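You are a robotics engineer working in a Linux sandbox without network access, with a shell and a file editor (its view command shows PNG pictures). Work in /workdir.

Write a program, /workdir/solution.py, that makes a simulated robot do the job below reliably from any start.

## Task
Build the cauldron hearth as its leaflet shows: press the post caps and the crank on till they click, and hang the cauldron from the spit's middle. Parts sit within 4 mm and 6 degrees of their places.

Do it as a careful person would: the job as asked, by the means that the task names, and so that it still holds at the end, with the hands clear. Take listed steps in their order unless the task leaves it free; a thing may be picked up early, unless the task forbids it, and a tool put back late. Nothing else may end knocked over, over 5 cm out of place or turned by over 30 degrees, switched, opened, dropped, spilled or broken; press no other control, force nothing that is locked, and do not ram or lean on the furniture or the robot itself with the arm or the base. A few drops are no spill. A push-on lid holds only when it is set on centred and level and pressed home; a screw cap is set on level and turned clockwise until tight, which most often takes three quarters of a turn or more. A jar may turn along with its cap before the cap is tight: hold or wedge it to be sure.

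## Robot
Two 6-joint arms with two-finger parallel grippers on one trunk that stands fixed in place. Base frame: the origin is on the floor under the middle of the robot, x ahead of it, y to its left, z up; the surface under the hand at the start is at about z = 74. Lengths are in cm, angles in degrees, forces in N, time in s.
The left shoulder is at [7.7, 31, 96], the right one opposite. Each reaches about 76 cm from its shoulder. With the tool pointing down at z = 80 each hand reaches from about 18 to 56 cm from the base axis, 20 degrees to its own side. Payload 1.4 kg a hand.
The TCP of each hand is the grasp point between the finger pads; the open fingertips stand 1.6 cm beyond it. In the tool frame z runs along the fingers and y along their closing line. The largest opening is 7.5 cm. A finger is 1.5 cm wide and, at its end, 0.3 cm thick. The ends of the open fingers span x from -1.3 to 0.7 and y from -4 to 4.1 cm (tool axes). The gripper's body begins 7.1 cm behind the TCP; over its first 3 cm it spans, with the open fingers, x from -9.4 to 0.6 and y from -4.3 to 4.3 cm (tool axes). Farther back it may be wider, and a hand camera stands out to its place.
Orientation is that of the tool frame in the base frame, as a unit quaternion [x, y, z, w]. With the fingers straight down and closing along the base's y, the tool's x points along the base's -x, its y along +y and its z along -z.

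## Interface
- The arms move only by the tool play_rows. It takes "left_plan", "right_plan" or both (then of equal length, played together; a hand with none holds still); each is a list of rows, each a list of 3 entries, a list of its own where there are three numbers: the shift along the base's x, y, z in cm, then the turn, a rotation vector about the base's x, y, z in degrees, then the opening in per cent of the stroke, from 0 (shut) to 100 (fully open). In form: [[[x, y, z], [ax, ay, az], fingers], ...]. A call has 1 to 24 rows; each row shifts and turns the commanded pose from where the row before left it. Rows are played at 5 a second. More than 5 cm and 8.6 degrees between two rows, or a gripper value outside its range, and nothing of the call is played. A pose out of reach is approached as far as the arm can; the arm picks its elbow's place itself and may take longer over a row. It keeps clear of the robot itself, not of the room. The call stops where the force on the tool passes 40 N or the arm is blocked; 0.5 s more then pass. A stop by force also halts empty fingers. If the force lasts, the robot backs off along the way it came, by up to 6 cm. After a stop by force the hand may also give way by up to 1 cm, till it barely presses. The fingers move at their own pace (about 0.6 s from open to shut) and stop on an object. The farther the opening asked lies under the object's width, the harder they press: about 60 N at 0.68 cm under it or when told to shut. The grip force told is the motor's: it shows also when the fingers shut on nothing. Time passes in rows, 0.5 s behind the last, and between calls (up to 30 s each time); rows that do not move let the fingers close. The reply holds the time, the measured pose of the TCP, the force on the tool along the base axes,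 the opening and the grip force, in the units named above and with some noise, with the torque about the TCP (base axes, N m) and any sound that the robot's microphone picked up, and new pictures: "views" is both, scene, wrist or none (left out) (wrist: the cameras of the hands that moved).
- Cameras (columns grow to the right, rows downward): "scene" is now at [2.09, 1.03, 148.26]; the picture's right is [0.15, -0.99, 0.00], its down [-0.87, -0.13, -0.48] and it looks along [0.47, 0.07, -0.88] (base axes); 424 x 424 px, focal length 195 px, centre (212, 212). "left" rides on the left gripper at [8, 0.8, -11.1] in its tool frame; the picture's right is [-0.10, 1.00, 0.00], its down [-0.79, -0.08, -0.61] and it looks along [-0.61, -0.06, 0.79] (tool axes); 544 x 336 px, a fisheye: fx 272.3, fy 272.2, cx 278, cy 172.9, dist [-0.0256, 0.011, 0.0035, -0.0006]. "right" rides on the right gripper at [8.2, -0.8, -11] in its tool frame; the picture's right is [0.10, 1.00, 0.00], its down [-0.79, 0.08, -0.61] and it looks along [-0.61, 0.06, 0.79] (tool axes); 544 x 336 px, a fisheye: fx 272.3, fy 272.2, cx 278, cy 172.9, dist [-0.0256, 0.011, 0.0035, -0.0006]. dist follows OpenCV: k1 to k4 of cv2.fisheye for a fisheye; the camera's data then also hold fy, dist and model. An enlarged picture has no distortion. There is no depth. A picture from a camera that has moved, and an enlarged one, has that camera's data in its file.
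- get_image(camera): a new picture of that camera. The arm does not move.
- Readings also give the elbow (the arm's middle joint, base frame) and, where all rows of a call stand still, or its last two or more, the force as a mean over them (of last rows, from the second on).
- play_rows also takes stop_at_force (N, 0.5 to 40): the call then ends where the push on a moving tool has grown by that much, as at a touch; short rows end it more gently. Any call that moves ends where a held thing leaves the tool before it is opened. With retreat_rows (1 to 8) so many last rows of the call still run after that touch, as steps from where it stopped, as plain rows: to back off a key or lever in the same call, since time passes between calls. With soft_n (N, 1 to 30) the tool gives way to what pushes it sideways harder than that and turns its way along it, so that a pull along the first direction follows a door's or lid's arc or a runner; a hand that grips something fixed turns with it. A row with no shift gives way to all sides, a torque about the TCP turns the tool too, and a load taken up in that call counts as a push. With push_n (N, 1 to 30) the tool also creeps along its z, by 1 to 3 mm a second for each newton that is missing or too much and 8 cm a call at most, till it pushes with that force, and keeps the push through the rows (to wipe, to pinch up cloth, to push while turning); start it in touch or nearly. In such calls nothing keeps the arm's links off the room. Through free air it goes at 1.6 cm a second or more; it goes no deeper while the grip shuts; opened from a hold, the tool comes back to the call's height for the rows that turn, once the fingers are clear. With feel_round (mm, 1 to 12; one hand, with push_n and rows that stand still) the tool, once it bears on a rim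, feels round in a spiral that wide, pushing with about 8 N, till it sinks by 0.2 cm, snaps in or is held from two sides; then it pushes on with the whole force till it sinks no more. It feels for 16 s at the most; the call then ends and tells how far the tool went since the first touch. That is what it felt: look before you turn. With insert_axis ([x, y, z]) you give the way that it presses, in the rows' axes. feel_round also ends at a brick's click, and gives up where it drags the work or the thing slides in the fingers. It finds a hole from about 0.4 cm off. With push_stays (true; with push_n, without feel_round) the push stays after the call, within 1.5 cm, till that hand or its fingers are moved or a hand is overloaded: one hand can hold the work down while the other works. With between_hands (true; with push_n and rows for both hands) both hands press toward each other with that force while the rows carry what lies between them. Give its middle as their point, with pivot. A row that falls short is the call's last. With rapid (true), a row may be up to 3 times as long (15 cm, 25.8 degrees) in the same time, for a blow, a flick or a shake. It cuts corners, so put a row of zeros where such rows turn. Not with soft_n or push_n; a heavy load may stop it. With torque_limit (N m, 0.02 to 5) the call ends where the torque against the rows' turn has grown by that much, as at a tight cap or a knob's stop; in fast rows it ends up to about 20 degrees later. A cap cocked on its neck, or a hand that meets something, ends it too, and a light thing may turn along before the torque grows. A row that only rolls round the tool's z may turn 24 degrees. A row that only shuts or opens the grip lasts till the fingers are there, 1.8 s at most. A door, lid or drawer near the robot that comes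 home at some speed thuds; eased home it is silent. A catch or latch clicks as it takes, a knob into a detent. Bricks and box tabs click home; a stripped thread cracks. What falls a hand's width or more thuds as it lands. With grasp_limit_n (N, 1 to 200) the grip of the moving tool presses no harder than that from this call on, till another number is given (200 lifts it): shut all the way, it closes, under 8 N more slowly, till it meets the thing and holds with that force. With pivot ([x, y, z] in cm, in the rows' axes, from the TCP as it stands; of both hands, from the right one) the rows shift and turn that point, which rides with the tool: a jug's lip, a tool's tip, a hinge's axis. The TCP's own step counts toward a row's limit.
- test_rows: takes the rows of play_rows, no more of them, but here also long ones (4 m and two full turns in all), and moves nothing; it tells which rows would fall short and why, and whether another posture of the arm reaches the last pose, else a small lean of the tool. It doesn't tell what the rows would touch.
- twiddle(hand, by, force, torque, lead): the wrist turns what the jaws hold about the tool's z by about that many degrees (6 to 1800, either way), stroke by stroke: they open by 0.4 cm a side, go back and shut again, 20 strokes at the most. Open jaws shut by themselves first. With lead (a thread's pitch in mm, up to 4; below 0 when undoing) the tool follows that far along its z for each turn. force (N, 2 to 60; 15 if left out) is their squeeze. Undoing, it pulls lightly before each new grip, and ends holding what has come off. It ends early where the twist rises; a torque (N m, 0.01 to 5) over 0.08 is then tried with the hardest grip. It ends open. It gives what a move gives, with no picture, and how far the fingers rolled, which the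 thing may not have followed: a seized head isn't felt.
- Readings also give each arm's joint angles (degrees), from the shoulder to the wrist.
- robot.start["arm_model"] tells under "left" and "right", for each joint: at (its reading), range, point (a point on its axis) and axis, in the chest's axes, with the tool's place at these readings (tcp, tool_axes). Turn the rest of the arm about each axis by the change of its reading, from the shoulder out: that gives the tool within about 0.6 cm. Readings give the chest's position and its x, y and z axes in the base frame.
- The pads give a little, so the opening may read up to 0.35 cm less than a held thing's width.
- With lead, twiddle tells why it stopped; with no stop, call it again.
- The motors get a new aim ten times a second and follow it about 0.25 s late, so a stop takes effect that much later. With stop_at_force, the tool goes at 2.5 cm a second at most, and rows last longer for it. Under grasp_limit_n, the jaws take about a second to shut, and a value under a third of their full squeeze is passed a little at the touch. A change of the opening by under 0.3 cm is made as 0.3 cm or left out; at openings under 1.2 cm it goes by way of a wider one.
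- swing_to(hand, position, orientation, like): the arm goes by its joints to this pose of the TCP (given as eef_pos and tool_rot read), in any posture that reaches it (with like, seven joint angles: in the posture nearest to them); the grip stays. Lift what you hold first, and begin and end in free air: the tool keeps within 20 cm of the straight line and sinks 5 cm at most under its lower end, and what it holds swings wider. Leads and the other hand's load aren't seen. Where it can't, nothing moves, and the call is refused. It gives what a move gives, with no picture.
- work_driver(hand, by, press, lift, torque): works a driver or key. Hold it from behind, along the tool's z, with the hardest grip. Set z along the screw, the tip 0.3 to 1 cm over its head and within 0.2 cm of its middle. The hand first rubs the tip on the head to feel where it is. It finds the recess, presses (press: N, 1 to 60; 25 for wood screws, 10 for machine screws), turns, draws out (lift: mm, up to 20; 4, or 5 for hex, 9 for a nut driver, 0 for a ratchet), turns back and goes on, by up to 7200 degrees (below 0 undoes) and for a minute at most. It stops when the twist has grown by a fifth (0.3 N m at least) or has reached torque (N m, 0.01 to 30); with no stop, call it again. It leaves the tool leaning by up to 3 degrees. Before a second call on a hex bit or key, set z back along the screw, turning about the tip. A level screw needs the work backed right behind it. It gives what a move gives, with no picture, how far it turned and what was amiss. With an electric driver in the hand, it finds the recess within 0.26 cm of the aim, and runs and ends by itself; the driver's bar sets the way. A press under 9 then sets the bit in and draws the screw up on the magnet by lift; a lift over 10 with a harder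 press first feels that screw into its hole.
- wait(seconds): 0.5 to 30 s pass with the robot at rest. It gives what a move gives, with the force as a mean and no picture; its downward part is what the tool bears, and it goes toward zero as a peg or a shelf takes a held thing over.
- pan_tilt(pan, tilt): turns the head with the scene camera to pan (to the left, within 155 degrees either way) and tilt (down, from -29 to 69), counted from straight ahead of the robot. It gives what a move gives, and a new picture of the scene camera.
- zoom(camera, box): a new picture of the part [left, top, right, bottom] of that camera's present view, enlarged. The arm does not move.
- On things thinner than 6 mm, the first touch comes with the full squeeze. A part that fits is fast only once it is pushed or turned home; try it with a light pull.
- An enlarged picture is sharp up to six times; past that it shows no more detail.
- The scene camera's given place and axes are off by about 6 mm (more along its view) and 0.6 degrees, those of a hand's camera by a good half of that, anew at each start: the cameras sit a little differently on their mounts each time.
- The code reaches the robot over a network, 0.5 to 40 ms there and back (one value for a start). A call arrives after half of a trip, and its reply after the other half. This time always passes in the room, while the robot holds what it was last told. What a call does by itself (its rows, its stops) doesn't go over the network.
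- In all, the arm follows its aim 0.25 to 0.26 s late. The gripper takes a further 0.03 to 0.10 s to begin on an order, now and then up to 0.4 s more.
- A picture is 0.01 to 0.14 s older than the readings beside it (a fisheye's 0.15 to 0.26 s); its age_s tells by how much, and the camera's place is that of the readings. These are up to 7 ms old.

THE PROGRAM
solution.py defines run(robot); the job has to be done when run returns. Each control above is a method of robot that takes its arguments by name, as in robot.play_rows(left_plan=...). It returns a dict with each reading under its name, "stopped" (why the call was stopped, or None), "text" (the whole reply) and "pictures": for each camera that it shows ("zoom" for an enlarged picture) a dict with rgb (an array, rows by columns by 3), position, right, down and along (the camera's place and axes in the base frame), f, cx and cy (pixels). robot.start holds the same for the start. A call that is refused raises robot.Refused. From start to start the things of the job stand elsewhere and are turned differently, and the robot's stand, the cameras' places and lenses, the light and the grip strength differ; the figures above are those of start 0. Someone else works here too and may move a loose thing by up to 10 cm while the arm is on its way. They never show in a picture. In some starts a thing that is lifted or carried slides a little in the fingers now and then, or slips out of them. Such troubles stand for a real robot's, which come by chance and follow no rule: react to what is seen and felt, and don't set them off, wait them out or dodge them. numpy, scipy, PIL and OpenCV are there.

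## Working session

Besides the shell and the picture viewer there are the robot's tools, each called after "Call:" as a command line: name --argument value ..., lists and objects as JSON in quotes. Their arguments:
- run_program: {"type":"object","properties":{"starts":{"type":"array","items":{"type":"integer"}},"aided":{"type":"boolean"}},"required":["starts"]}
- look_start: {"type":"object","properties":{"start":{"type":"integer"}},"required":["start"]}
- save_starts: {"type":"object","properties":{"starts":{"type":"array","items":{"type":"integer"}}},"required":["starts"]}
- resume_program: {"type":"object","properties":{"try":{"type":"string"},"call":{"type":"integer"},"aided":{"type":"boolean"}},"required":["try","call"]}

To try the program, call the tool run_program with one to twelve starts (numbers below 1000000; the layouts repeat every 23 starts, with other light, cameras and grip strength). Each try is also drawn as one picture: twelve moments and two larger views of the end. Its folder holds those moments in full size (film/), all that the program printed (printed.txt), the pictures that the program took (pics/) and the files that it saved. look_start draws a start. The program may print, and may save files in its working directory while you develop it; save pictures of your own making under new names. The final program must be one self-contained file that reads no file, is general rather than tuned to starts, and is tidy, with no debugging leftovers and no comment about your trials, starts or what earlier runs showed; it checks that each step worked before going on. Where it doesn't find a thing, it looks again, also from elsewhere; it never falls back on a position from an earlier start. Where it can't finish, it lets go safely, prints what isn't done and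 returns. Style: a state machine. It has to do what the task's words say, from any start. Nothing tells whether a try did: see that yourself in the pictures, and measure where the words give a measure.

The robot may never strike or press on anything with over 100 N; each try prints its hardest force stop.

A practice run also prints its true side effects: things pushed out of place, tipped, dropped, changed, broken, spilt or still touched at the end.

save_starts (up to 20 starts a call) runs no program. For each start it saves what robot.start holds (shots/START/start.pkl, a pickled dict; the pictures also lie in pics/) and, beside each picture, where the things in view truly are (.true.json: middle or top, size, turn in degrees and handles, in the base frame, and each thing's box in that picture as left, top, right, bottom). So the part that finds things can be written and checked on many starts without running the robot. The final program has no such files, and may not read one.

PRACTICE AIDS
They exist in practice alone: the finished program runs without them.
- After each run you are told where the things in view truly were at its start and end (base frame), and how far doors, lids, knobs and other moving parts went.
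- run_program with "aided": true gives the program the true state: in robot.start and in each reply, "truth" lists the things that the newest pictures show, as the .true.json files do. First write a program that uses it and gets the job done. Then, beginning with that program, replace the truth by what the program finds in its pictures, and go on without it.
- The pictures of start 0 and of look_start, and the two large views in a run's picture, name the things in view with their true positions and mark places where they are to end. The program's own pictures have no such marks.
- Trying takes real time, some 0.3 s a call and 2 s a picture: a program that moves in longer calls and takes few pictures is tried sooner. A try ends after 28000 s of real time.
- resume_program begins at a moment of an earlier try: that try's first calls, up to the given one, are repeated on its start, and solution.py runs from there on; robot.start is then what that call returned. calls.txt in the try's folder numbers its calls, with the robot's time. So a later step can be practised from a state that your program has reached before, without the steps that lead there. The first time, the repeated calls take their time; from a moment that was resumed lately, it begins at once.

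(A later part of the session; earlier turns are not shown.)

```bash
cd /workdir; cat src/55_grips.py src/65_seats.py src/68_plan.py src/70_search.py
```

```text
# ---------------------------------------------------------------- choosing grips

# How much wider than a part the fingers stand to take it and to let it go.
TAKE_SLACK, LEAVE_SLACK = 1.4, 0.7
PASSING_COST = 10.0


class Grips:
    """Ways to hold a part: for each the tool's pose in the part's frame, once for every twin of the part."""

    def __init__(self, kind, poses, widths, drawbacks):
        self.kind, self.widths, self.drawbacks = kind, widths, drawbacks
        self.poses = pose(kind.twins) @ poses[:, None]
        self.tree = cKDTree(kind.shape.dots)
        self.stand_offs = np.full(len(poses), 3.0)
        near = np.arange(len(poses))
        while len(near):
            T = poses[near] @ pose(p=np.outer(self.stand_offs[near], -EZ))
            near = near[np.minimum(self.room(T, widths[near] + TAKE_SLACK), self.room(T, widths[near] / 2)) < 1.2]
            self.stand_offs[near] += 1.5

    def room(self, T, opening):
        return clearance(self.tree, hand_centres(T, opening), BALLS[:, 3], 1.3)

    def workable(self):
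        """Those in which the hand meets the part with its pads only, and can be drawn off it."""
        keep = np.flatnonzero(self.stand_offs < 11)
        for back in (0, 0.7, 1.5, 3, 5):
            keep = keep[self.room(self.poses[keep, 0] @ shift(0, 0, -back), self.widths[keep] + 0.5) > 0.15]
        return Grips(self.kind, self.poses[keep, 0], self.widths[keep], self.drawbacks[keep])

    def costs(self, space, course, slack, watch=None):
        """What speaks against each grip on a part that rests at the first pose of a course and is carried along it.

        watch is a point that the camera should see well, the way that the part goes there, and the part's pose."""
        count = self.poses.shape[1]
        poses = self.poses.reshape(-1, 4, 4)
        widths, stand_offs = np.repeat(self.widths, count), np.repeat(self.stand_offs, count)
        stages = [(course[0], 0, slack, 0.05), (course[0], 1, slack, 0.7), (course[0], 0.5, slack, 0.2),
                  (course[0], 0.2, slack, 0.1)] + [(T, 0, 0, 0.05) for T in course[1:]]
        cost, live = np.zeros(len(poses)), np.arange(len(poses))
        for T, back, extra, need in stages:
            hands = T @ poses[live] @ pose(p=np.outer(back * stand_offs[live], -EZ))
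            cost[live] = np.maximum(cost[live], space.cost(hands, widths[live] + extra, need))
            live = live[np.isfinite(cost[live])]
        if watch is not None and len(live):
            point, way, T = watch
            cameras = T @ poses[live] @ space.arm.calibration.mount
            x, y, z = carry(inverse(cameras), point).T
            slant = np.degrees(np.arccos(unit(point - cameras[:, :3, 3]) @ way))
            cost[live] += np.minimum(((slant - 52) / 20) ** 2, 4) + np.linalg.norm([x, y, z], axis=0) / 8
            cost[live] += 6 * ((np.abs(y) > 0.52 * z) | (np.abs(x) > z))
            cost[live] += 3 * space.screened(cameras[:, :3, 3], point, 3.0)
        return cost.reshape(-1, count)

    def hand(self, k, twin=0):
        """Points on the hand that has this grip, in the part's frame."""
        return ball_dots(hand_centres(self.poses[k, twin][None], self.widths[k] + LEAVE_SLACK)[0], BALLS[:, 3])


class Handover:
    """The best way to pass a part from one hand to the other in the air; its cost is infinite if there is none.

    Each side comes as an arm, its grips, and what each of them costs before or after the passing."""

    def __init__(self, giver, gives, give_costs, taker, takes, take_costs):
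        self.cost, self.giver, self.taker, self.takes = np.inf, giver, taker, takes
        rng, pairs = giver.world.rng, []
        best_gives, best_takes = ([k for k in np.argsort(c)[:n] if np.isfinite(c[k])]
                                  for c, n in ((give_costs, 24), (take_costs, 40)))
        if not best_gives or not best_takes:
            return
        twins = np.arange(0, takes.poses.shape[1], 1 + takes.kind.round)
        b, twin = (m.ravel() for m in np.meshgrid(best_takes, twins))
        for a in best_gives:
            tree, room = cKDTree(gives.hand(a)), np.full(len(b), 1.2)
            away = gives.poses[a, 0, :3, 2]
            for back, gone, slack in ((0, 0, TAKE_SLACK), (0, 0, 0), (1.5, 0, TAKE_SLACK), (4, 0, TAKE_SLACK),
                                      (0, 1.5, 0), (0, 4, 0)):
                live = room > 0.3
                T = shift(gone * away) @ takes.poses[b[live], twin[live]] @ shift(0, 0, -back)
                centres = hand_centres(T, takes.widths[b[live]] + slack)
                room[live] = np.minimum(room[live], clearance(tree, centres, BALLS[:, 3], 1.2))
            cost = give_costs[a] + take_costs[b] + 10 * np.exp(-np.abs(room) / 0.4)
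            pairs += [(cost[i], a, b[i], twin[i]) for i in np.flatnonzero(room > 0.3)]
        spaces = [Space(arm, alone=True) for arm in (giver, taker)]
        offers = pose(np.array([aim(giver.side * rng.uniform(-130, 30), rng.uniform(-10, 100), rng.uniform(-70, 70))
                                for _ in range(2500)]), rng.uniform((28, -12, 88), (44, 12, 106), (2500, 3)))
        offer_costs = spaces[0].cost(offers, STROKE, 3.0) + spaces[0].cost(offers @ shift(0, 0, -6), STROKE, 2.0)
        offers, offer_costs = offers[np.isfinite(offer_costs)], offer_costs[np.isfinite(offer_costs)]
        for cost, a, k, twin in sorted(pairs)[:400]:
            if cost + 1 > self.cost:
                break
            parts = offers @ inverse(gives.poses[a, 0])
            grasps = parts @ takes.poses[k, twin]
            ease = offer_costs + 4 * np.exp(-leeway(taker.chain.inverse(grasps)) / 7)
            for i in np.argsort(ease)[:4]:
                if ease[i] < 8 and cost + ease[i] < self.cost:
                    ease[i] += self.crowding(spaces[1], offers[i], grasps[i], parts[i], takes.stand_offs[k])
                    if cost + ease[i] < self.cost:
                        self.cost, self.give, self.offer, self.take = cost + ease[i], a, offers[i], (k, twin)

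    def crowding(self, space, offer, grasp, part, stand_off):
        """What speaks against the taker's pose, given the table and the giver's arm."""
        shape = self.takes.kind.shape
        hands = np.array([grasp, grasp @ shift(0, 0, -stand_off - 1)])
        cost = space.cost(hands, STROKE, 2.5, carry(inverse(grasp) @ part, shape.dots[::20])).max()
        if np.isinf(cost):
            return cost
        (ours, sizes), (theirs, _) = (arm_balls(arm.chain, arm.calibration.posture(T[None]))
                                      for arm, T in ((self.taker, grasp), (self.giver, offer)))
        for links, other_links, T in ((ours, theirs, offer), (theirs, ours, grasp)):
            tree = cKDTree(ball_dots(np.r_[other_links[0], hand_centres(T[None], STROKE)[0]], np.r_[sizes, BALLS[:, 3]]))
            cost += np.inf if clearance(tree, links, sizes, 3.0)[0] < 2.5 else 0
        return cost


# ---------------------------------------------------------------- where the parts belong

class Seat:
    """A part's place in the model.

    The part comes in along way (in its own axes). Its tip meets the opening when it has depth left to go;
    it is carried there from stand_off short of its place and pushed in with push newtons. turns are the
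    angles about its own z at which it may be put on, each with its drawback. lows are the sides that may
    lead when it has to enter leaning. The seat yields by give before it resists. play is how far the part can
    shift (cm) and turn (degrees) in its place."""

    def __init__(self, kind, base, local, depth, stand_off, way=-EZ, tip=(0, 0, 0), push=3.0, clicks=False,
                 turns=((0, 0.0),), lows=(), give=0.0, play=((0.1, 0.1, 0.03), (0.5, 0.5, 1))):
        self.kind, self.base, self.local, self.part = kind, base, local, None
        self.turns, self.turn, self.lows = turns, 0, np.reshape(lows, (-1, 3))
        self.depth, self.stand_off, self.push, self.clicks = depth, stand_off, push, clicks
        self.entry = depth - min(0.45, 0.55 * depth)
        self.local_way, self.tip = np.array(way, float), np.array(tip, float)
        self.give, self.play, self.setbacks, self.clicked = give, play, 0, False

    @property
    def bases(self):
        """The parts that it rests on."""
        return [self.base.part] if isinstance(self.base, Seat) else []

    @property
    def T(self):
        if not isinstance(self.base, Seat):
            return self.base.T @ self.local
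        nominal = self.base.T
        return (self.base.kind.nearest(self.base.part.T, nominal) if self.base.part else nominal) @ self.turned()

    def turned(self):
        return self.local @ pose(turn(EZ, self.turn))

    @property
    def way(self):
        return self.T[:3, :3] @ self.local_way

    def short(self, distance):
        return shift(-distance * self.way) @ self.T

    def course(self):
        """The part's poses from its place outward."""
        return [self.short(d) for d in (0, self.depth, self.stand_off)]

    def watch(self):
        T = self.course()[-2]
        return carry(T, self.tip), self.way, T

    def miss(self, part):
        """How far (cm) a part's tip lies short of its place and beside it, and by how many degrees it is turned."""
        T = self.kind.nearest(part.T, self.T)
        off = carry(self.T, self.tip) - carry(T, self.tip)
        return off @ self.way, np.linalg.norm(np.cross(off, self.way)), gap(T, self.T)[1]

    def has_entered(self, part):
        short, beside, _ = self.miss(part)
        return short < self.entry and beside < 0.35 and abs(part.T[:3, 2] @ self.T[:3, 2]) > 0.98

    def holds(self, part):
        short, beside, turned = self.miss(part)
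        return np.hypot(max(short, 0), beside) < 0.3 and turned < 5

    def guesses(self, part):
        """The poses that a part may have come to once it was let go here."""
        return [part.T, self.kind.nearest(self.T, part.T)]

    def rest(self, part):
        """Keep the estimate of a seated part within the play that it has there."""
        T, (cm, degrees) = self.kind.nearest(self.T, part.T), self.play
        axes, limit = self.T[:3, :3], np.array([cm, np.radians(degrees)])
        part.T = nudge(T, (np.clip(twist(part.T, T).reshape(2, 3) @ axes, -limit, limit) @ axes.T).ravel())
        part.doubt = spread(np.minimum(cm, 0.3), np.minimum(degrees, 5), part.parent.T[:3, :3].T @ axes)

    def costs(self, grips, space):
        """For each grip the least that speaks against it here, and the turn and the twin that go with that."""
        costs = []
        for self.turn, drawback in self.turns:
            costs.append(grips.costs(space, self.course(), LEAVE_SLACK, self.watch()) + drawback)
        best = np.hstack(costs).argmin(1)
        return np.hstack(costs).min(1), np.array(self.turns)[best // costs[0].shape[1], 0], best % costs[0].shape[1]


class LogSeat(Seat):
    """A log may roll between the pins; the second goes beside the first, the third on both."""

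    def __init__(self, kind, slab, below):
        z, depth = (1.91, 0.5) if len(below) == 2 else (0.7, 1.9)
        super().__init__(kind, slab, pose(ALONG_Y, (*WOODPILE, z)), depth, 5.5 - z, way=EY, push=1.0,
                         play=((1.5, 0.05, 1.0), (1, 20, 1)))
        self.below = below

    @property
    def bases(self):
        return [seat.part for seat in self.below]

    @property
    def T(self):
        across = [log.local[0, 3] - WOODPILE[0] for log in self.bases if log]
        x = (0.71, -0.71 * np.sign(sum(across) + 1e-9), sum(across) / 2)[len(self.below)]
        return self.base.T @ shift(x, 0, 0) @ self.local

    def guesses(self, part):
        return [self.base.T @ shift(x, 0, 0) @ self.local for x in (0.7, 0, -0.7)]

    def holds(self, part):
        x, y, z = np.abs(part.local[:3, 3] - self.local[:3, 3])
        return super().holds(part) if self.below else self.miss(part)[2] < 20 and x < 0.9 and np.hypot(y, z) < 0.3


class SpitSeat(Seat):
    """The spit lies in the forks as the posts happen to lean."""

    def __init__(self, kind, slab, posts):
        super().__init__(kind, slab, pose(ALONG_Y, (RECESS[0], 0, SPIT_HEIGHT)), 1.4, 4.0, way=EY,
                         play=((0.05, 0.03, 0.3), (0.2, 0.4, 1)))
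        self.posts = posts

    @property
    def bases(self):
        return [seat.part for seat in self.posts]

    @property
    def T(self):
        nominal = self.base.T @ self.local
        if not all(self.bases):
            return nominal
        left, right = (carry(post.T, (0, 0, SPIT_HEIGHT + HOLE_DEPTH)) for post in self.bases)
        return pose(turn_onto(nominal[:3, 2], left - right) @ nominal[:3, :3], (left + right) / 2)


class CrankSeat(Seat):
    """The right hand puts the crank on, turned as it suits, while the left holds the spit by its knob."""

    def costs(self, grips, space):
        cost, turns, twins = super().costs(grips, space)
        return cost + (np.inf if space.arm.side > 0 else 0), turns, twins

    def guesses(self, part):
        return [part.T @ pose(R) for R in spins(15)]

    def arc(self, part, share):
        """The crank's poses while it is turned for a share of the way till it hangs down."""
        R = self.T[:3, :3].T @ part.T[:3, :3]
        degrees = np.degrees(np.arctan2(R[1, 0], R[0, 0]))
        return [self.T @ pose(turn(EZ, degrees * (1 - k))) for k in np.linspace(0, share, 7)]


class HookSeat(Seat):
    """The hook leans and passes under the spit, rises behind it, and the pot swings in under it."""

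    # From the seat outward: the lean, and the x and z of the spit's axis in the cauldron's frame.
    COURSE = ((7, 0, HOOK_HEIGHT), (7, 0.05, 8.7), (20, 0.05, 8.7), (40, 0.05, 8.7), (40, 0.25, 8.1), (40, 1.0, 7.8),
              (40, 1.7, 8.3), (40, 1.7, 9.6), (40, 1.1, 10.7), (40, 0, 11.2), (40, -2.0, 11.2), (40, -4.0, 11.0))
    MIRRORED = ((0, 0, HOOK_HEIGHT), (0, 0.05, 8.7), (0, 0.25, 8.1), (0, 1.0, 7.8), (0, 2.5, 7.8), (0, 4.5, 7.8))

    def course(self):
        pivot = self.T @ shift(0, 0, HOOK_HEIGHT)
        return [pivot @ pose(turn(EY, -lean)) @ shift(-x, 0, -z)
                for lean, x, z in (self.MIRRORED if self.turn else self.COURSE)]


def make_seats(world):
    """The seats in the order of the leaflet's steps."""
    kinds, slab = world.kinds, world.slab

    def on_slab(name, place, z, depth, stand_off, R=np.eye(3), **more):
        return Seat(kinds[name], slab, pose(R, (*place, z)), depth, stand_off, **more)

    def on_spit(sort, name, z, depth, **more):
        return sort(kinds[name], spit, pose(turn(EZ, 90), (0, 0, z)), depth, depth + 2.5, way=EZ, **more)

    logs = []
    for _ in range(3):
        logs.append(LogSeat(kinds["log"], slab, logs[:]))
    corners, rim = rectangle(0.54, 0.72, 0), circle(0.3, 0, 8)
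    posts = [on_slab("post", socket, -HOLE_DEPTH, HOLE_DEPTH, 5.0, lows=corners,
                     play=((0.03, 0.03, 0.02), (0.3, 0.2, 1))) for socket in SOCKETS]
    spit = SpitSeat(kinds["spit"], slab, posts)
    gear = dict(tip=(0, 0, 0.39), push=1.5, give=0.9, play=((0.04, 0.04, 0.3), (2, 2, 1)))
    hook = inverse(pose(ALONG_Y)) @ pose(turn(EZ, 180), (0, 0, -HOOK_HEIGHT))
    return [on_slab("flame", RECESS, -RECESS_DEPTH, RECESS_DEPTH, 4.5),
            on_slab("ring", RECESS, 0, 2.0 - RECESS_DEPTH, 5.5),
            *logs,
            on_slab("toadstool", TOADSTOOL_HOLE, -HOLE_DEPTH, HOLE_DEPTH, 4.5, lows=rim),
            on_slab("pumpkin", PUMPKIN_HOLE, -HOLE_DEPTH, HOLE_DEPTH, 4.5, lows=rim),
            *posts, spit,
            *[Seat(kinds["cap"], post, shift(0, 0, POST_LENGTH - CAP_DEPTH), CAP_DEPTH, 3.5, clicks=True)
              for post in posts],
            on_spit(Seat, "big gear", -9.23, 2.76, **gear),
            on_spit(Seat, "little gear", -10.03, 1.96, **gear),
            on_spit(CrankSeat, "crank", -10.45, 1.15, push=2.5, clicks=True, play=((0.03, 0.03, 0.1), (0.5, 0.5, 5)),
                    turns=[(a, abs(a) / 45) for a in (0, 45, -45, 90, -90, 135, -135)]),
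            HookSeat(kinds["cauldron"], spit, hook, 1.0, 4.0, tip=(0, 0, HOOK_HEIGHT), turns=((0, 0.0), (180, 25.0)))]
def plan_pick(arms, part, seat, barred):
    """The arm, the grip and its twin with which a part is best taken to its seat; None if there are none.

    barred are the hand poses, in the part's frame, that have been tried in vain."""
    grips, lift = part.kind.grips, [shift(0, 0, h) @ part.T for h in (0, 1.5, 3)]
    picks, places, best = {}, {}, (np.inf, None)
    for arm in arms:
        space = Space(arm, [part], alone=True)
        picks[arm] = grips.costs(space, lift, TAKE_SLACK) + grips.drawbacks[:, None]
        for T in barred:
            picks[arm] += 4 * (np.abs(part.T @ grips.poses - T).max((2, 3)) < 0.6)
        places[arm] = seat.costs(grips, space)[0]
        total = picks[arm].min(1) + places[arm]
        best = min(best, (total.min(), (arm, total.argmin())), key=lambda b: b[0])
    for arm in arms:
        if picks[arm].min() + places[arm.other].min() + PASSING_COST < best[0]:
            passing = Handover(arm, grips, picks[arm].min(1), arm.other, grips, places[arm.other] + grips.drawbacks)
            if passing.cost + PASSING_COST < best[0]:
                best = (passing.cost + PASSING_COST, (arm, passing.give))
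    if best[1] is None:
        return None
    arm, k = best[1]
    return arm, k, picks[arm][k].argmin()


# ---------------------------------------------------------------- finding the parts

class Finder:
    """Finds the slab and the parts with the head's camera, and makes sure of each with a hand's."""

    def __init__(self, robot, world, arms):
        self.robot, self.world, self.arms = robot, world, arms
        self.head = self.camera = None
        self.surveyed = False

    def overview(self):
        """The table as the head sees it, put together from six enlarged pictures."""
        for arm in self.arms:
            arm.park()
        if self.head is None:
            self.head = self.robot.pan_tilt(pan=0, tilt=58)["pictures"]["scene"]
            self.camera = Frame(camera_pose(self.head))
        x, y, z = carry(inverse(camera_pose(self.head)), (46, 6, SLAB_TOP))
        side = np.shape(self.head["rgb"])[0] // 4
        middle = np.array([self.head["cx"], self.head["cy"]]) + self.head["f"] * np.array([x, y]) / z
        left, top = (int(v) for v in np.clip(middle - (1.5 * side, side), 0, (side, 2 * side)))
        tiles = [[self.robot.zoom(camera="scene", box=[u, v, u + side, v + side])["pictures"]["zoom"]
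                  for u in range(left, left + 3 * side, side)] for v in (top, top + side)]
        picture = dict(tiles[0][0], rgb=np.vstack([np.hstack([tile["rgb"] for tile in row]) for row in tiles]))
        return View("scene", picture, self.camera, [s for arm in self.arms for s in arm.screens(1.0)])

    def survey(self):
        """Find the slab and the leaflet, and have a first guess at each loose part."""
        view = self.overview()
        if not self.world.find_slab(view):
            return False
        self.world.colours(view)
        self.world.find_leaflet(view)
        for part in self.world.parts:
            if not part.found:
                guesses = self.guesses(part, view)
                if guesses and guesses[0][0] > 1.2:
                    part.T, part.found = guesses[0][1], True
        return True

    def guesses(self, part, view):
        """Poses at which one view may show a part, with their worth; the best first."""
        colours, guesses = self.world.colours(view, part), []
        for spot in self.world.spots(part, colours)[:5]:
            agreement, edge_support = self.world.locate(part, [colours], spot)
            if agreement > 0.1 and edge_support > 0.3:
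                guesses.append((agreement + 2 * edge_support, part.T))
                if agreement > 0.5 and edge_support > 0.7:
                    break
        return sorted(guesses, key=lambda g: -g[0])

    def peer(self, point, radius, distance, part, before=()):
        """A view of a point from a free hand, from another side than the views before it."""
        best = (np.inf, None, None)
        for arm in self.arms:
            if not arm.held and not (before and before[0].source != arm.name):
                T, eyes, cost = arm.viewpoints(point, distance + np.array([0, 4, 9, 15]), 2.0, [part])
                rays = unit(eyes - point)
                cost += ((np.degrees(np.arcsin(rays[:, 2])) - 52) / 20) ** 2 + 4 * (rays[:, 2] < 0.45)
                for view in before:
                    cost += 8 * np.maximum(rays @ unit(view.camera.T[:3, 3] - point) - 0.5, 0)
                cost += np.linalg.norm(point[:2] - arm.chain.foot[:2]) / 15
                best = min(best, (cost.min(), arm, T[cost.argmin()]), key=lambda b: b[0])
        _, arm, T = best
        if arm is None:
            raise Setback("no hand can look there")
        if not arm.other.held:
            arm.other.park()
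        arm.travel(T)
        return arm.look(point, radius)

    def inspect(self, part):
        """Look at the place of a part from two sides and settle how it lies; tells whether it is there."""
        spot, guess, views = part.middle, part.T, []
        for _ in range(2):
            views.append(self.peer(spot, part.shape.radius + 2.5, 17 + part.shape.radius, part, views))
        agreement, edge_support = self.world.locate(part, [self.world.colours(v, part) for v in views], spot, [guess])
        part.found = part.sure = edge_support > 0.35 and agreement + 2 * edge_support > 1.2
        return part.found

    def sweep(self):
        """Views of the whole table from the hands, beginning with what the head can't see."""
        points = carry(self.world.slab.T, [(x, y, BOARD_Z) for x in (12, -1, -14) for y in range(-40, 41, 16)])
        around = points[:, None] + circle(4, 1.0, 8)
        unseen = self.overview().hidden(around.reshape(-1, 3), self.world.things()).reshape(len(points), -1).sum(1)
        for point in points[np.argsort(-unseen, kind="stable")]:
            views = []
            for _ in range(2):
                views.append(self.peer(point, 12, 27, None, views))
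                yield views[-1]

    def find(self, part):
        """Make sure of a part's pose, wherever it has got to; tells whether that worked."""
        if part.found and self.inspect(part):
            return True
        tried = []
        for view in chain([self.overview()], self.sweep()):
            for worth, part.T in self.guesses(part, view)[:3]:
                if worth > 1.1 and all(np.linalg.norm(part.middle - p) > 1.5 for p in tried):
                    tried.append(part.middle)
                    part.found = True
                    if self.inspect(part):
                        return True
        return False
```

```bash
cd /workdir; cat src/60_arm.py src/40_kinematics.py; cat lab/dev.py lab/d.py lab/ed.py
```

```text
# ---------------------------------------------------------------- the arms

class Setback(Exception):
    """A step went wrong; the job takes stock and tries again."""


def camera_pose(picture):
    axes = np.c_[picture["right"], picture["down"], picture["along"]]
    return pose(Rotation.from_matrix(axes).as_matrix(), picture["position"])


# Where a camera looks, in the tool frame, to see past the fingers; and the ways the hand may be turned for it.
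PAST_FINGERS = unit((-0.33, 0, 0.94))
GLANCES = np.array([aim(yaw, pitch, roll) for yaw in range(-140, 141, 20) for pitch in range(-15, 61, 15)
                    for roll in range(-30, 31, 15)])

# How far (degrees) each joint trails its command by friction, and for each N m of load.
DRAG = np.array([0.12, 0.3, 0.06, 0.08, 0.14, 0.12])
GIVE = np.degrees(1 / np.array([80, 80, 80, 11, 11, 10]))

# How far a part may slide in the fingers from one look to the next.
SLIDE = spread((0.1, 0.03, 0.1), (0.6, 1.5, 0.6))


class Arm:
    """One arm: where its hand truly is, what it has been told, and what it holds."""

    def __init__(self, robot, world, name):
        self.robot, self.world, self.name = robot, world, name
        self.side = 1 if name == "left" else -1
        self.chain = Chain(self.side)
        self.lens = {key: robot.start["pictures"][name][key] for key in ("f", "cx", "cy")}
        self.frame_size = np.array(np.shape(robot.start["pictures"][name]["rgb"])[1::-1])
        self.command = self.tool(robot.start)
        mount = inverse(self.command) @ camera_pose(robot.start["pictures"][name])
        self.calibration = Calibration(self.chain, mount)
        self.bias, self.opening = pose(), STROKE
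        self.sag, self.heading, self.effort = np.zeros(6), np.zeros(6), np.zeros(3)
        self.held = self.other = None
        self.clicked, self.grip = False, None
        self.read(robot.start)
        self.goal = self.q

    def tool(self, reply):
        return pose(Rotation.from_quat(reply[self.name + "_tool_rot"]).as_matrix(), reply[self.name + "_eef_pos"])

    def read(self, reply):
        self.reading, self.width = self.tool(reply), reply[self.name + "_width"]
        self.force = np.array(reply.get(self.name + "_mean force", reply[self.name + "_ft_force"]))
        self.q = self.chain.inverse(self.reading)
        self.hand = Frame(self.bias @ self.calibration.truth(self.q))
        if self.held:
            self.held.parent = self.hand

    def dots(self):
        links, sizes = arm_balls(self.chain, self.q[None])
        return ball_dots(np.r_[links[0], hand_centres(self.hand.T[None], self.width)[0]], np.r_[sizes, BALLS[:, 3]])

    def load(self):
        return carry(self.held.local, self.held.shape.dots[::6]) if self.held else None

    def screens(self, margin):
        half = self.width / 2 + 0.1
        return [Frame(shift(0, y, 0), self.hand, shape, margin) for y, shape in zip((half, -half, 0), PIECES)]

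    # -- moving

    def play(self, commands, rest=2, **options):
        """Play commanded poses and some rows at rest."""
        rows, percent = [], float(np.clip(100 * self.opening / STROKE, 0, 100))
        for T in list(commands) + [None] * rest:
            x = np.zeros(6) if T is None else twist(T, self.command)
            self.command = nudge(self.command, x)
            n = int(max(np.linalg.norm(x[:3]) / 4.8, np.degrees(np.linalg.norm(x[3:])) / 8.3)) + 1
            rows += [[(x[:3] / n).tolist(), np.degrees(x[3:] / n).tolist(), percent]] * n
        for chunk in np.array_split(np.arange(len(rows)), (len(rows) + 23) // 24):
            reply = self.robot.play_rows(**{self.name + "_plan": [rows[i] for i in chunk]}, **options)
            self.read(reply)
            self.clicked |= "snap" in reply["text"] or "click" in reply["text"]
            if reply["stopped"]:
                self.command, self.goal, self.effort = self.chain.forward(self.q + self.sag), self.q, np.zeros(3)
                raise Setback(reply["stopped"])

    def at_ease(self):
        """Learn each joint's sag from how it has followed its command, now that nothing touches the hand."""
        self.sag += 0.6 * (self.goal - self.q)
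        self.goal, self.effort = self.q, np.zeros(3)

    def order(self, q, torques=0.0):
        """The command that takes the joints on to a posture, against their friction, if nothing is in the way."""
        if leeway(q) < -2:
            raise Setback("a pose is out of reach")
        self.heading = np.clip(self.heading + (q - self.goal) / 0.15, -1, 1)
        self.goal = q
        return self.chain.forward(q + self.sag + self.heading * DRAG + torques * GIVE)

    def line(self, poses, step):
        """Commands along straight lines through true poses."""
        commands = []
        for T in poses:
            start = self.bias @ self.calibration.truth(self.goal)
            x = twist(T, start)
            n = int(max(np.linalg.norm(x[:3]), np.degrees(np.linalg.norm(x[3:])) / 2.5) / step) + 1
            way = np.array([nudge(start, x * k / n) for k in range(1, n + 1)])
            commands += map(self.order, self.calibration.posture(inverse(self.bias) @ way))
        return commands

    def glide(self, *poses, step=1.0, **options):
        """Move straight through free air."""
        self.play(self.line(poses, step), 3, **options)
        self.at_ease()

    def settle(self, T, point=(0, 0, 0), within=0.06, way=np.zeros(3)):
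        """Glide to a pose, and again till a point of the tool is close enough to its place; less so along a way."""
        for _ in range(5):
            self.glide(T, step=0.6)
            miss = carry(self.hand.T, point) - carry(T, point)
            if np.linalg.norm(miss - 0.7 * way * (miss @ way)) < within:
                break

    def bear(self, point, *stages):
        """Work in touch. Each stage is a pose to aim at, the force with which a point of the tool
        is to bear on what it meets there, and the rows to take for it."""
        commands, start = [], self.bias @ self.calibration.truth(self.goal)
        for T, force, rows in stages:
            for k in np.arange(1, rows + 1) / rows:
                q = self.calibration.posture(inverse(self.bias) @ nudge(start, k * twist(T, start)))
                commands.append(self.order(q, self.chain.torques(q, point, (1 - k) * self.effort + k * force)))
            start, self.effort = T, force * np.ones(3)
        self.play(commands, 3)

    def relax(self):
        """Stop bearing on anything, and stay."""
        self.bear((0, 0, 0), (self.hand.T, 0, 1 + int(np.linalg.norm(self.effort) / 4)))

    def travel(self, T, margin=2.0):
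        """Go to a pose round whatever is in the way."""
        goal, space = self.calibration.posture(T), Space(self, floor=self.world.headroom())
        path = None
        for room in (margin, margin / 2) if leeway(goal) > -1 else ():
            path = space.route(goal, room) if path is None else path
        if path is None:
            raise Setback("no way leads there")
        self.bias = pose()
        self.play([self.order(q) for q in path])
        self.at_ease()

    def park(self, margin=2.5):
        T = pose(aim(20 * self.side), (26, 42 * self.side, 101))
        if gap(T, self.hand.T)[0] > 4:
            self.travel(T, margin)

    def open(self, width, **options):
        self.opening = min(width, STROKE)
        self.play([], 4, **options)

    # -- looking

    def look(self, point, radius):
        """An enlarged picture of what lies within a radius of a point."""
        camera = Frame(self.calibration.mount, self.hand)
        x, y, z = d = carry(inverse(camera.T), point)
        f, off_axis = self.lens["f"], max(np.hypot(x, y), 1e-6)
        centre = np.array([self.lens["cx"], self.lens["cy"]]) + f * np.arctan2(off_axis, z) * d[:2] / off_axis
        half = int(np.clip(f * np.arctan2(radius, np.linalg.norm(d)), 50, 160))
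        left, top = np.clip(centre, half, self.frame_size - half).astype(int) - half
        box = [int(v) for v in (left, top, left + 2 * half, top + 2 * half)]
        picture = self.robot.zoom(camera=self.name, box=box)["pictures"]["zoom"]
        view = View(self.name, picture, camera, self.screens(0.1) + self.other.screens(0.4))
        view.doubt = self.calibration.doubt(self.q)
        return view

    def viewpoints(self, point, distances, margin, but=()):
        """Poses from which the camera sees a point, the camera's places, and what speaks against each."""
        eye = self.calibration.mount[:3, 3]
        T = np.vstack([pose(GLANCES, point - GLANCES @ (eye + d * PAST_FINGERS)) for d in distances])
        space, eyes = Space(self, alone=True, floor=self.world.headroom()), carry(T, eye)
        cost = space.cost(T, self.width, margin, self.load())
        live = np.isfinite(cost)
        cost[live] += 12 * Space(self, but, alone=True).screened(eyes[live], point, 1.5)
        cost[live] += np.abs(self.calibration.posture(T[live]) - self.q).max(1) / 100
        return T, eyes, cost + np.repeat(distances, len(GLANCES)) / 4

    def refine(self, views, parts, slack=0.5):
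        """Fit the hand and some parts to views just taken; gives the support of the slab and of each part."""
        things, bodies = self.world.things(), [self.world.slab] + parts
        free = [Free(self.hand, views[0].doubt)] + [Free(part, part.doubt) for part in parts]
        for body, variable in zip(bodies, free):
            edges = Edges(views[0], body, things)
            if len(edges) > 25:
                reach = slack * views[0].f / np.linalg.norm(edges.world.mean(0) - views[0].camera.T[:3, 3])
                take_shift([edges], best_shift([edges], reach), variable)
        edges = fit([(view, body) for body in bodies for view in views], free, things, (12, 8, 5, 3, 3))
        self.bias = self.hand.T @ inverse(self.calibration.truth(self.q))
        for part, variable in zip(parts, free[1:]):
            drift = about(SLIDE, part.local[:3, 3]) if part is self.held else spread(0.05, 0.3)
            part.doubt = variable.covariance + drift
        return [support([e for e in edges if e.body is body]) for body in bodies]

    def refit(self, views, part, guesses, doubt):
        """Fit a part from each of several guesses at its pose and keep the best; gives its support."""
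        things, fits = self.world.things(), []
        for part.T in guesses:
            free = Free(part, doubt)
            edges = [Edges(views[-1], part, things)]
            take_shift(edges, best_shift(edges, 27), free)
            edges = fit([(view, part) for view in views], [free], things, (12, 8, 5, 3), 150)
            fits.append((support(edges), part.local, free.covariance + spread(0.1, 1)))
        backing, part.local, part.doubt = max(fits, key=lambda f: f[0])
        return backing

    def regain(self, views, before):
        """Find the held part again after it has slid far in the fingers; gives its support."""
        pad = shift(0, 0, 0.7)
        guesses = [self.hand.T @ pad @ pose(turn(EY, degrees), (0, 0, outward)) @ inverse(pad) @ before
                   for degrees in (0, 7, -7, 15, -15, 25, -25, 37, -37, 50, -50) for outward in (0, 0.7)]
        return self.refit(views, self.held, guesses, about(spread((0.4, 0.05, 0.4), (3, 6, 3)), before[:3, 3]))

    def calibrate(self):
        """Look at the slab from many postures and learn how the readings differ from the truth."""
        slab, calibration = self.world.slab, self.calibration
        for attempt in range(16):
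            known = len(calibration.views)
            if known == 10:
                break
            margin = 5.0 if known < 2 else 3.0
            T, eyes, cost = self.viewpoints(slab.T[:3, 3], [self.world.rng.uniform(22, 28) + 3 * (known < 2)], margin)
            cost[(eyes - slab.T[:3, 3])[:, 2] < 15] = np.inf
            choice = self.world.rng.permutation(np.flatnonzero(cost < cost.min() + (0.3 if known < 2 else 2.5)))[:60]
            postures = calibration.posture(T[choice])
            news = [calibration.novelty(q) - np.abs(q - self.q).max() / 150 for q in postures]
            self.travel(T[choice[np.argmax(news)]], margin - 1)
            view = self.look(slab.T[:3, 3], 12)
            given, best = view.camera.T, (0.6, None, None)
            for roll in (0, -3, 3) if known < 3 else (0,):
                camera = view.camera = Frame(given)
                free = Free(camera, spread(1, 4))
                camera.T = given @ pose(turn(EZ, roll))
                for reach in (60 if known < 5 else 20, 9):
                    edges = [Edges(view, slab, [])]
                    take_shift(edges, best_shift(edges, reach), free)
                edges = fit([(view, slab)], [free], self.world.things(), (12, 9, 7, 5, 3, 2), 600)
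                best = max(best, (support(edges), camera.T, free.covariance), key=lambda b: b[0])
            if best[1] is not None:
                calibration.learn(self.q, best[1], best[2] / 2)
                self.hand = Frame(calibration.truth(self.q))
        return len(calibration.views) > 5


# ---------------------------------------------------------------- kinematics

DOWN = np.diag([-1.0, 1.0, -1.0])
WRIST = np.array([-4.4, 0.0, -16.63])
UPPER_ARM, FOREARM, WRIST_LINK = 26.4, np.array([24.5, 0.0, 6.0]), 7.4
JOINT_AXES = np.array([EZ, EY, EY, EY, EX, EZ])
CROSS = np.cross(np.eye(3), JOINT_AXES[:, None])
SQUARE = np.array([0.0, 0.0, 90.0, 90.0, 90.0, 0.0])
LOWEST = np.array([-148.0, -88.0, 2.0, -88.0, 2.0, -118.0])
HIGHEST = np.array([173.0, 118.0, 175.0, 88.0, 178.0, 118.0])


def aim(yaw=0.0, pitch=0.0, roll=0.0):
    """A tool that points down, pitched away from the robot and turned about the vertical."""
    return turn(EZ, yaw) @ turn(EY, -pitch) @ turn(EX, roll) @ DOWN


class Chain:
    """Forward and inverse kinematics of one arm; side is 1 for the left one, -1 for the right."""

    def __init__(self, side):
        self.foot = np.array([6.0, 30.0 * side, 96.0])
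        self.sense = np.array([-side, 1, 1, 1, side, side], float)

    def links(self, q):
        """A point on each joint's axis, the axes, and the pose of the TCP; for one posture or a stack."""
        a = np.radians((q - SQUARE) * self.sense)[..., None, None] * np.ones((3, 3))
        turns = np.eye(3) + np.sin(a) * CROSS + (1 - np.cos(a)) * (CROSS @ CROSS)
        R, p = np.eye(3), self.foot
        points, axes = np.zeros((2,) + q.shape + (3,))
        for k, step in enumerate((2 * EX, UPPER_ARM * EZ, FOREARM, -WRIST_LINK * EZ, 0 * EZ, -DOWN @ WRIST)):
            points[..., k, :], axes[..., k, :] = p, R @ JOINT_AXES[k] * self.sense[k]
            R = R @ turns[..., k, :, :]
            p = p + R @ step
        return points, axes, pose(R @ DOWN, p)

    def forward(self, q):
        return self.links(q)[2]

    def torques(self, q, point, force):
        """The joints' torques (N m) with which a point of the tool bears with a force."""
        points, axes, T = self.links(q)
        return np.cross(axes, carry(T, point) - points) @ force / 100
< truncated lines 293-297 >
        swing = np.arctan2(w[..., 1], w[..., 0])
        c, s = np.cos(swing)[..., None], np.sin(swing)[..., None]
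        M = R @ DOWN
        out, side, up = c * M[..., 0, :] + s * M[..., 1, :], c * M[..., 1, :] - s * M[..., 0, :], M[..., 2, :]
        pitch = np.arctan2(out[..., 2], up[..., 2])
        lean = np.arcsin(np.clip(-side[..., 2], -1, 1))
        roll = np.arctan2(side[..., 0], side[..., 1])
        x = np.hypot(w[..., 0], w[..., 1]) - 2 + WRIST_LINK * np.sin(pitch)
        z = w[..., 2] + WRIST_LINK * np.cos(pitch)
        lower = np.linalg.norm(FOREARM)
        cosine = (x * x + z * z - UPPER_ARM ** 2 - lower ** 2) / (2 * UPPER_ARM * lower)
        bend = np.arccos(np.where(np.abs(cosine) < 1, cosine, np.nan))
        shoulder = np.arctan2(x, z) - np.arctan2(lower * np.sin(bend), UPPER_ARM + lower * cosine)
        elbow = bend - np.arctan2(FOREARM[0], FOREARM[2])
        a = np.stack([swing, shoulder, elbow, pitch - shoulder - elbow, lean, roll], -1)
        q = SQUARE + self.sense * np.degrees(a)
        q[..., 3] = (q[..., 3] + 180) % 360 - 180
        return q


def leeway(q):
    """How far (degrees) a posture keeps from the joints' ends and from a stretched elbow."""
    room = np.minimum(q - LOWEST, HIGHEST - q)
    room[..., 2] = np.minimum(room[..., 2], (q[..., 2] - 27) / 2)
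    return np.nan_to_num(room.min(-1), nan=-99.0)


class Calibration:
    """What lies between an arm's readings and the truth, learnt from its camera's views of the slab.

    The unknowns: joint offsets (6), sag under the hand's weight (6), the foot's place and tilt (6)
    and the camera's seat on the hand (6)."""

    PLAY = np.radians([0.13, 0.08, 0.08, 0.14, 0.14, 0.14])

    def __init__(self, chain, mount):
        self.chain, self.seat = chain, mount
        self.x, self.views = np.zeros(24), []
        self.prior = block_diag(np.diag(np.radians([1.5, 1.5, 1.5, 3, 3, 4]) ** 2),
                                np.diag(np.radians([0.01, 0.2, 0.2, 0.4, 0.4, 0.3]) ** 2),
                                spread(0.8, (0.15, 0.15, 0.01)), spread(0.3, 0.4))
        self.covariance = self.prior.copy()

    @property
    def mount(self):
        return nudge(self.seat, self.x[18:])

    def loads(self, q):
        points, axes, T = self.chain.links(q)
        lever = np.cross(carry(T, [(-3, 0, -8)]) - points, -EZ)
        return (lever * axes).sum(-1) / (10, 30, 30, 10, 10, 10)

    def errors(self, q):
        return np.degrees(self.x[:6] + self.x[6:12] * self.loads(q))

    def stand(self):
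        foot = shift(self.chain.foot)
        return nudge(foot, self.x[12:18]) @ inverse(foot)

    def truth(self, q):
        return self.stand() @ self.chain.forward(q + self.errors(q))

    def posture(self, T):
        """The readings at which the hand truly has this pose."""
        q = self.chain.inverse(inverse(self.stand()) @ T)
        return q - self.errors(q - np.degrees(self.x[:6]))

    def jacobian(self, q, point):
        """How a frame at this point of the hand moves with each unknown, and the play's covariance."""
        points, axes, T = self.chain.links(q + self.errors(q))
        joints = np.c_[np.cross(axes, point - points), axes].T
        foot = np.eye(6)
        foot[:3, 3:] = np.cross(np.eye(3), point - self.chain.foot).T
        play = (joints * self.PLAY ** 2) @ joints.T + spread(0.03, 0.04)
        return np.c_[joints, joints * self.loads(q), foot, np.kron(np.eye(2), T[:3, :3])], play

    def doubt(self, q):
        """Covariance of the hand's true pose in this posture."""
        J, play = self.jacobian(q, self.truth(q)[:3, 3])
        return J[:, :18] @ self.covariance[:18, :18] @ J[:, :18].T + play

    def novelty(self, q):
        """How much a view from this posture would teach."""
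        J, play = self.jacobian(q, self.truth(q)[:3, 3])
        return np.linalg.slogdet(np.eye(6) + np.linalg.solve(play, J @ self.covariance @ J.T))[1]

    def learn(self, q, camera, covariance):
        """Take in one measured pose of the camera."""
        self.views.append((q, camera, covariance))
        for _ in range(3 if len(self.views) < 4 else 1):
            H = np.linalg.inv(self.prior)
            b = -H @ self.x
            for posture, seen, noise in self.views:
                J, play = self.jacobian(posture, seen[:3, 3])
                miss = twist(seen, self.truth(posture) @ self.mount)
                W = np.linalg.inv(noise + play)
                if len(self.views) > 4:
                    W = W / (1 + miss @ W @ miss / 25)
                H, b = H + J.T @ W @ J, b + J.T @ W @ miss
            self.covariance = np.linalg.inv(H)
            self.x = self.x + self.covariance @ b




# ================= development wrapper (not part of the final program)
import pickle,time,os,traceback,sys
from PIL import Image
np.set_printoptions(precision=2,suppress=True,linewidth=190)
NAME={'flame':'flame light','ring':'fire ring','toadstool':'little toadstool','pumpkin':'little pumpkin','cap':'post cap','cauldron':'hook cauldron','log':'fire log','post':'forked post','spit':'spit bar','big gear':'big spit gear','little gear':'little spit gear','crank':'spit crank'}
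class D: n=0;arm=None;truth={};log=[];job=None;pics=0;verbose=1;t0=time.time();state='';ctx='';maps=0
def say(*a,v=1):
    line=' '.join(' '.join(('%.2f'%x if isinstance(x,float) else str(x)) for x in a).replace('[ ','[').replace(' ]',']').split())
    open('full.txt','a').write('%d %s\n'%(D.n,line))
    if v<=D.verbose: print(D.n,line)
class Proxy:
    def __init__(s,r): s._r=r;s.start=r.start;s.Refused=r.Refused
    def __getattr__(s,name):
        def f(**kw):
            r=getattr(s._r,name)(**kw);D.n+=1
            if 'truth' in r: D.truth=r['truth']
            if name=='play_rows':
                extra=[l for l in r['text'].split('\n') if not l.startswith(('left','right','chest','head','time','truth'))]
                if extra: say('  >',' | '.join(extra)[:260],v=2)
            return r
        return f
def true_of(part):
    t=[t for t in D.truth if t['name']==NAME[part.kind.name]]
    return min(t,key=lambda t:np.linalg.norm(t['centre']-part.middle)) if t else None
def vs_truth(part):
    t=true_of(part)
    if not t: return ''
    w=D.job.world;tilt=angle(part.T[:3,2],EZ)
    e=part.middle+D.off-t['centre'];a=D.job.arm if part.parent is not w.slab else D.arm;r=part.middle-(a.hand.T@a.calibration.mount)[:3,3] if a else EZ
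    return 'e %s tilt %.1f/%s ray %.1f%%'%(e,tilt,t['tilt'],100*(e@r)/(r@r))
D.off=np.zeros(3)
def draw(view,edges,size=400):
    k=size/max(view.rgb.shape[:2]);im=cv2.resize((255*(view.rgb/255.)**.8).astype(np.uint8),None,fx=k,fy=k,interpolation=cv2.INTER_AREA)
    for e in edges:
        if e.view is view and len(e):
            good=np.abs(e.miss())<1.5 if hasattr(e,'found') else np.ones(len(e),bool)
            for p,g in zip(e.pixels[::2],good[::2]): cv2.circle(im,tuple(np.round(((p+.5)*k-.5)*16).astype(int)),12,(0,255,255) if g else (255,0,255),-1,cv2.LINE_AA,4)
    cv2.putText(im,'%d %s'%(D.n,D.state),(4,14),0,.45,(255,255,0));return im
def snap(views,bodies):
    os.makedirs('dbg',exist_ok=True)
    for i,v in enumerate(views):
        E=[Edges(v,b,D.job.world.things()) for b in bodies]
        for e in E:
            if len(e): e.measure(3)
        Image.fromarray(draw(v,E)).save('dbg/%04d_%d.jpg'%(D.n,i),quality=88)
def wrap(cls,name):
    def deco(f):
        old=getattr(cls,name);setattr(cls,name,lambda s,*a,**k:f(old,s,*a,**k))
    return deco
@wrap(Arm,'refine')
def _(old,s,views,parts,*a,**k):
    os.makedirs('see',exist_ok=True);V=[]
    for m in views: v=View.__new__(View);v.__dict__=dict(m.__dict__,tone=None);v.__dict__.pop('light',0);V.append(v)
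    if D.truth: dump('see/%04d.pkl'%D.n,(s,V,parts,true_of(parts[0]),D.off,D.state))
    D.arm=s;h,l=s.hand.T.copy(),[p.local.copy() for p in parts];r=old(s,views,parts,*a,**k);snap(views,[s.world.slab]+parts)
    x=twist(parts[0].local,l[0]);j=D.job
    say('  see',parts[0].kind.name,np.array(r),'h %.2f'%gap(s.hand.T,h)[0],'p %.2f %.1f'%gap(parts[0].local,l[0]),vs_truth(parts[0]),v=2);return r
@wrap(Arm,'read')
def _(old,s,r):
    old(s,r);j=D.job
    D.log.append((D.n,s.name,D.state,s.q,s.command,s.force,np.array(r[s.name+'_torque']),s.width))
    if j and D.state=='press' and s is not j.arm: say('   other',twist(s.hand.T,j.anchor)[:3],'F',s.force.round(1),v=3)
    if j and j.part is not None and s.held is j.part and D.state in('insert','push','press','swing','release','hang'):
        T=j.part.kind.nearest(j.seat.T,j.part.T);x=twist(j.part.T@shift(j.seat.tip),T@shift(j.seat.tip))
        say('   at',x[:3],np.degrees(x[3:]).round(1),'F',s.force.round(1),'w',s.width,v=3)
@wrap(Calibration,'learn')
def _(old,s,q,c,cov):
    x=twist(c,s.truth(q)@s.mount);old(s,q,c,cov);say('  cal',q.round(),x[:3],np.degrees(x[3:]),v=3)
def dump(name,obj):
    class P(pickle.Pickler):
        def persistent_id(s,o):
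            if isinstance(o,Proxy) or getattr(o,'__name__','')=='f': return ('robot',)
            if isinstance(o,Kind): return ('kind',o.name)
            for k in D.job.world.kinds.values():
                if o is k.shape: return ('shape',k.name)
            if isinstance(o,type) and o.__name__ in globals() and globals()[o.__name__] is o and o.__module__==Frame.__module__: return ('class',o.__name__)
    with open(name,'wb') as f: P(f).dump(obj)
def load(name,robot,K):
    class U(pickle.Unpickler):
        def persistent_load(s,i): return robot if i[0]=='robot' else K[i[1]] if i[0]=='kind' else K[i[1]].shape if i[0]=='shape' else globals()[i[1]]
    return U(open(name,'rb')).load()
@wrap(Finder,'inspect')
def _(old,s,part):
    D.keep=[];r=old(s,part);say('inspect',part.kind.name,r,np.array(D.last),part.middle.round(1),vs_truth(part),v=1 if not r else 2);return r
@wrap(World,'locate')
def _(old,s,part,maps,spot,*a,**k):
    r=D.last=old(s,part,maps,spot,*a,**k)
    if len(maps)>1:
        snap([m.view for m in maps],[part]);os.makedirs('loc',exist_ok=True);V=[]
        for m in maps: v=View.__new__(View);v.__dict__=dict(m.view.__dict__,tone=None);v.__dict__.pop('light',0);V.append(v)
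        dump('loc/%04d.pkl'%D.n,(s,part,V,spot,true_of(part),D.off))
    else: say('  guess',part.kind.name,np.array(r),part.middle.round(1),v=3)
    return r
@wrap(Seat,'miss')
def _(old,s,part):
    D.miss=old(s,part)
    if D.state=='check': say('  miss',np.array(D.miss),v=2)
    return D.miss
_plan=plan_pick
def plan_pick(arms,part,seat,barred):
    r=_plan(arms,part,seat,barred)
    if r: a,k,t=r;G=part.kind.grips;say('plan',part.kind.name,a.name,'w',G.widths[k],'pad',carry(G.poses[k,0],(0,0,.9)).round(1),'z',(part.T@G.poses[k,t])[:3,2].round(1),'off',G.stand_offs[k],v=2)
    return r
def run(robot):
    px=Proxy(robot);D.verbose=CFG.get('v',1)
    if CFG.get('resume'):
        job,name,D.n,D.off=load(CFG['resume'],px,make_kinds());job.__dict__.pop('recover',0);state=getattr(job,CFG.get('state',name))
        fresh=make_seats(job.world)
        for a,b in zip(job.seats,fresh):
            b.part,b.turn=a.part,a.turn
            if a.part: a.part.seat=b
            if job.seat is a: job.seat=b
        job.seats=fresh
        for b in fresh:
            if b.part: b.rest(b.part)
        for k,v in dict(anchor=None,tries=0).items(): job.__dict__.setdefault(k,v)
        job.finder.surveyed=True
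        for a in job.arms: a.__dict__.setdefault('grip',None)
    else: job=Job(px);state=job.survey
    D.job=job;os.makedirs('ck',exist_ok=True)
    if 'only' in CFG: job.seats=[s for i,s in enumerate(job.seats) if i in CFG['only']]
    if 'prep' in CFG: state=CFG['prep'](job,state) or state
    def traced(state):
        def f():
            D.state=state.__name__;t=time.time()
            if D.state in CFG.get('stop',()): return None
            if D.state in('choose','inspect','carry','insert','hang','push','recover'): dump('ck/%04d_%s.pkl'%(D.n,D.state),(job,D.state,D.n,D.off))
            nxt=state()
            if D.state=='survey' and D.truth:
                t0=[t for t in D.truth if t['name']=='spit crank']
                if t0: D.off=np.r_[np.array(t0[0]['centre'][:2])+(1.1,21)-job.world.slab.T[:2,3],0]
            if D.state=='check' and job.part.seat:
                t=true_of(job.part);say('placed',job.part.kind.name,'miss',np.array(D.miss),'true off',(np.array(t['centre'])-D.off-carry(job.seat.T,job.part.shape.centre)).round(1) if t else '','%ds'%(time.time()-D.t0))
            else: say('-',D.state,'%.0fs'%(time.time()-t),v=2)
            return traced(nxt) if nxt else None
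        return f
    job.recover=traced(job.recover)
    try: job.run(traced(state))
    except Exception: print(traceback.format_exc()[-1200:])
    pickle.dump(D.log,open('log.pkl','wb'));say('end','%ds'%(time.time()-D.t0))
exec(open('/workdir/lab/v.py').read())
import os;os.chdir('/tmp')
_src=open('/workdir/lab/dev.py').read()
exec(_src[:_src.index('def wrap(')].replace('def draw(','def ddraw(').replace('(draw(v,E))','(ddraw(v,E))'))
exec(_src[_src.index('def load(name'):_src.index("@wrap(Finder,'inspect')")])
K=make_kinds()
def retone(V):
    for v in V: v.tone=np.log(cv2.GaussianBlur(v.rgb.astype(np.float32),(0,0),0.8)+14)@TINTS.T
    return V
def over(views,bodies,world,size=400):
    out=[]
    for v in views:
        E=[Edges(v,b,world.things()) for b in bodies]
        for e in E:
            if len(e): e.measure(3)
        out.append(ddraw(v,E,size))
    return out
import json
def mosaic(run,first=0):
    F=sorted(glob.glob(run+'/pics/*zoom.png'),key=lambda f:int(f.split('/')[-1].split('_')[0]))[first:first+6]
    c=json.load(open(F[0][:-3]+'json'));I=[np.array(Image.open(f).convert('RGB')) for f in F]
    c['rgb']=np.vstack([np.hstack(I[:3]),np.hstack(I[3:])]);return View('scene',c,Frame(camera_pose(c)))
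def truth0(layout): return json.load(open(f'/workdir/shots/{layout}/pics/000_scene.true.json'))['things']
def pic(run,call):
    Z=[int(l.split()[0]) for l in open(run+'/calls.txt') if l.strip().endswith('zoom')]
    f=sorted(glob.glob(run+'/pics/*zoom.png'),key=lambda f:int(f.split('/')[-1].split('_')[0]))[Z.index(call)]
    c=json.load(open(f[:-3]+'json'));c['rgb']=np.array(Image.open(f).convert('RGB'));return c
def hview(run,call,arm):
    v=View(arm.name,pic(run,call),Frame(arm.calibration.mount,arm.hand),arm.screens(0.1)+arm.other.screens(0.4));v.doubt=arm.calibration.doubt(arm.q);return v
def see(run,n):
    arm,V,parts,t,off,st=load('/workdir/runs/%s/see/%04d.pkl'%(run,n),None,K);return arm,retone(V),parts,t,off
def sub(fn,a,b,c=1):
    fn=[f for f in __import__('glob').glob('/workdir/src/*.py') if fn in f][0] if '/' not in fn else fn
    s=open(fn).read();assert a in s,(fn,a);open(fn,'w').write(s.replace(a,b,c))
def cut(fn,a,b,new):
    fn=[f for f in __import__('glob').glob('/workdir/src/*.py') if fn in f][0] if '/' not in fn else fn
    s=open(fn).read();i=s.index(a);j=s.index(b,i) if b else len(s);open(fn,'w').write(s[:i]+new+s[j:])
```

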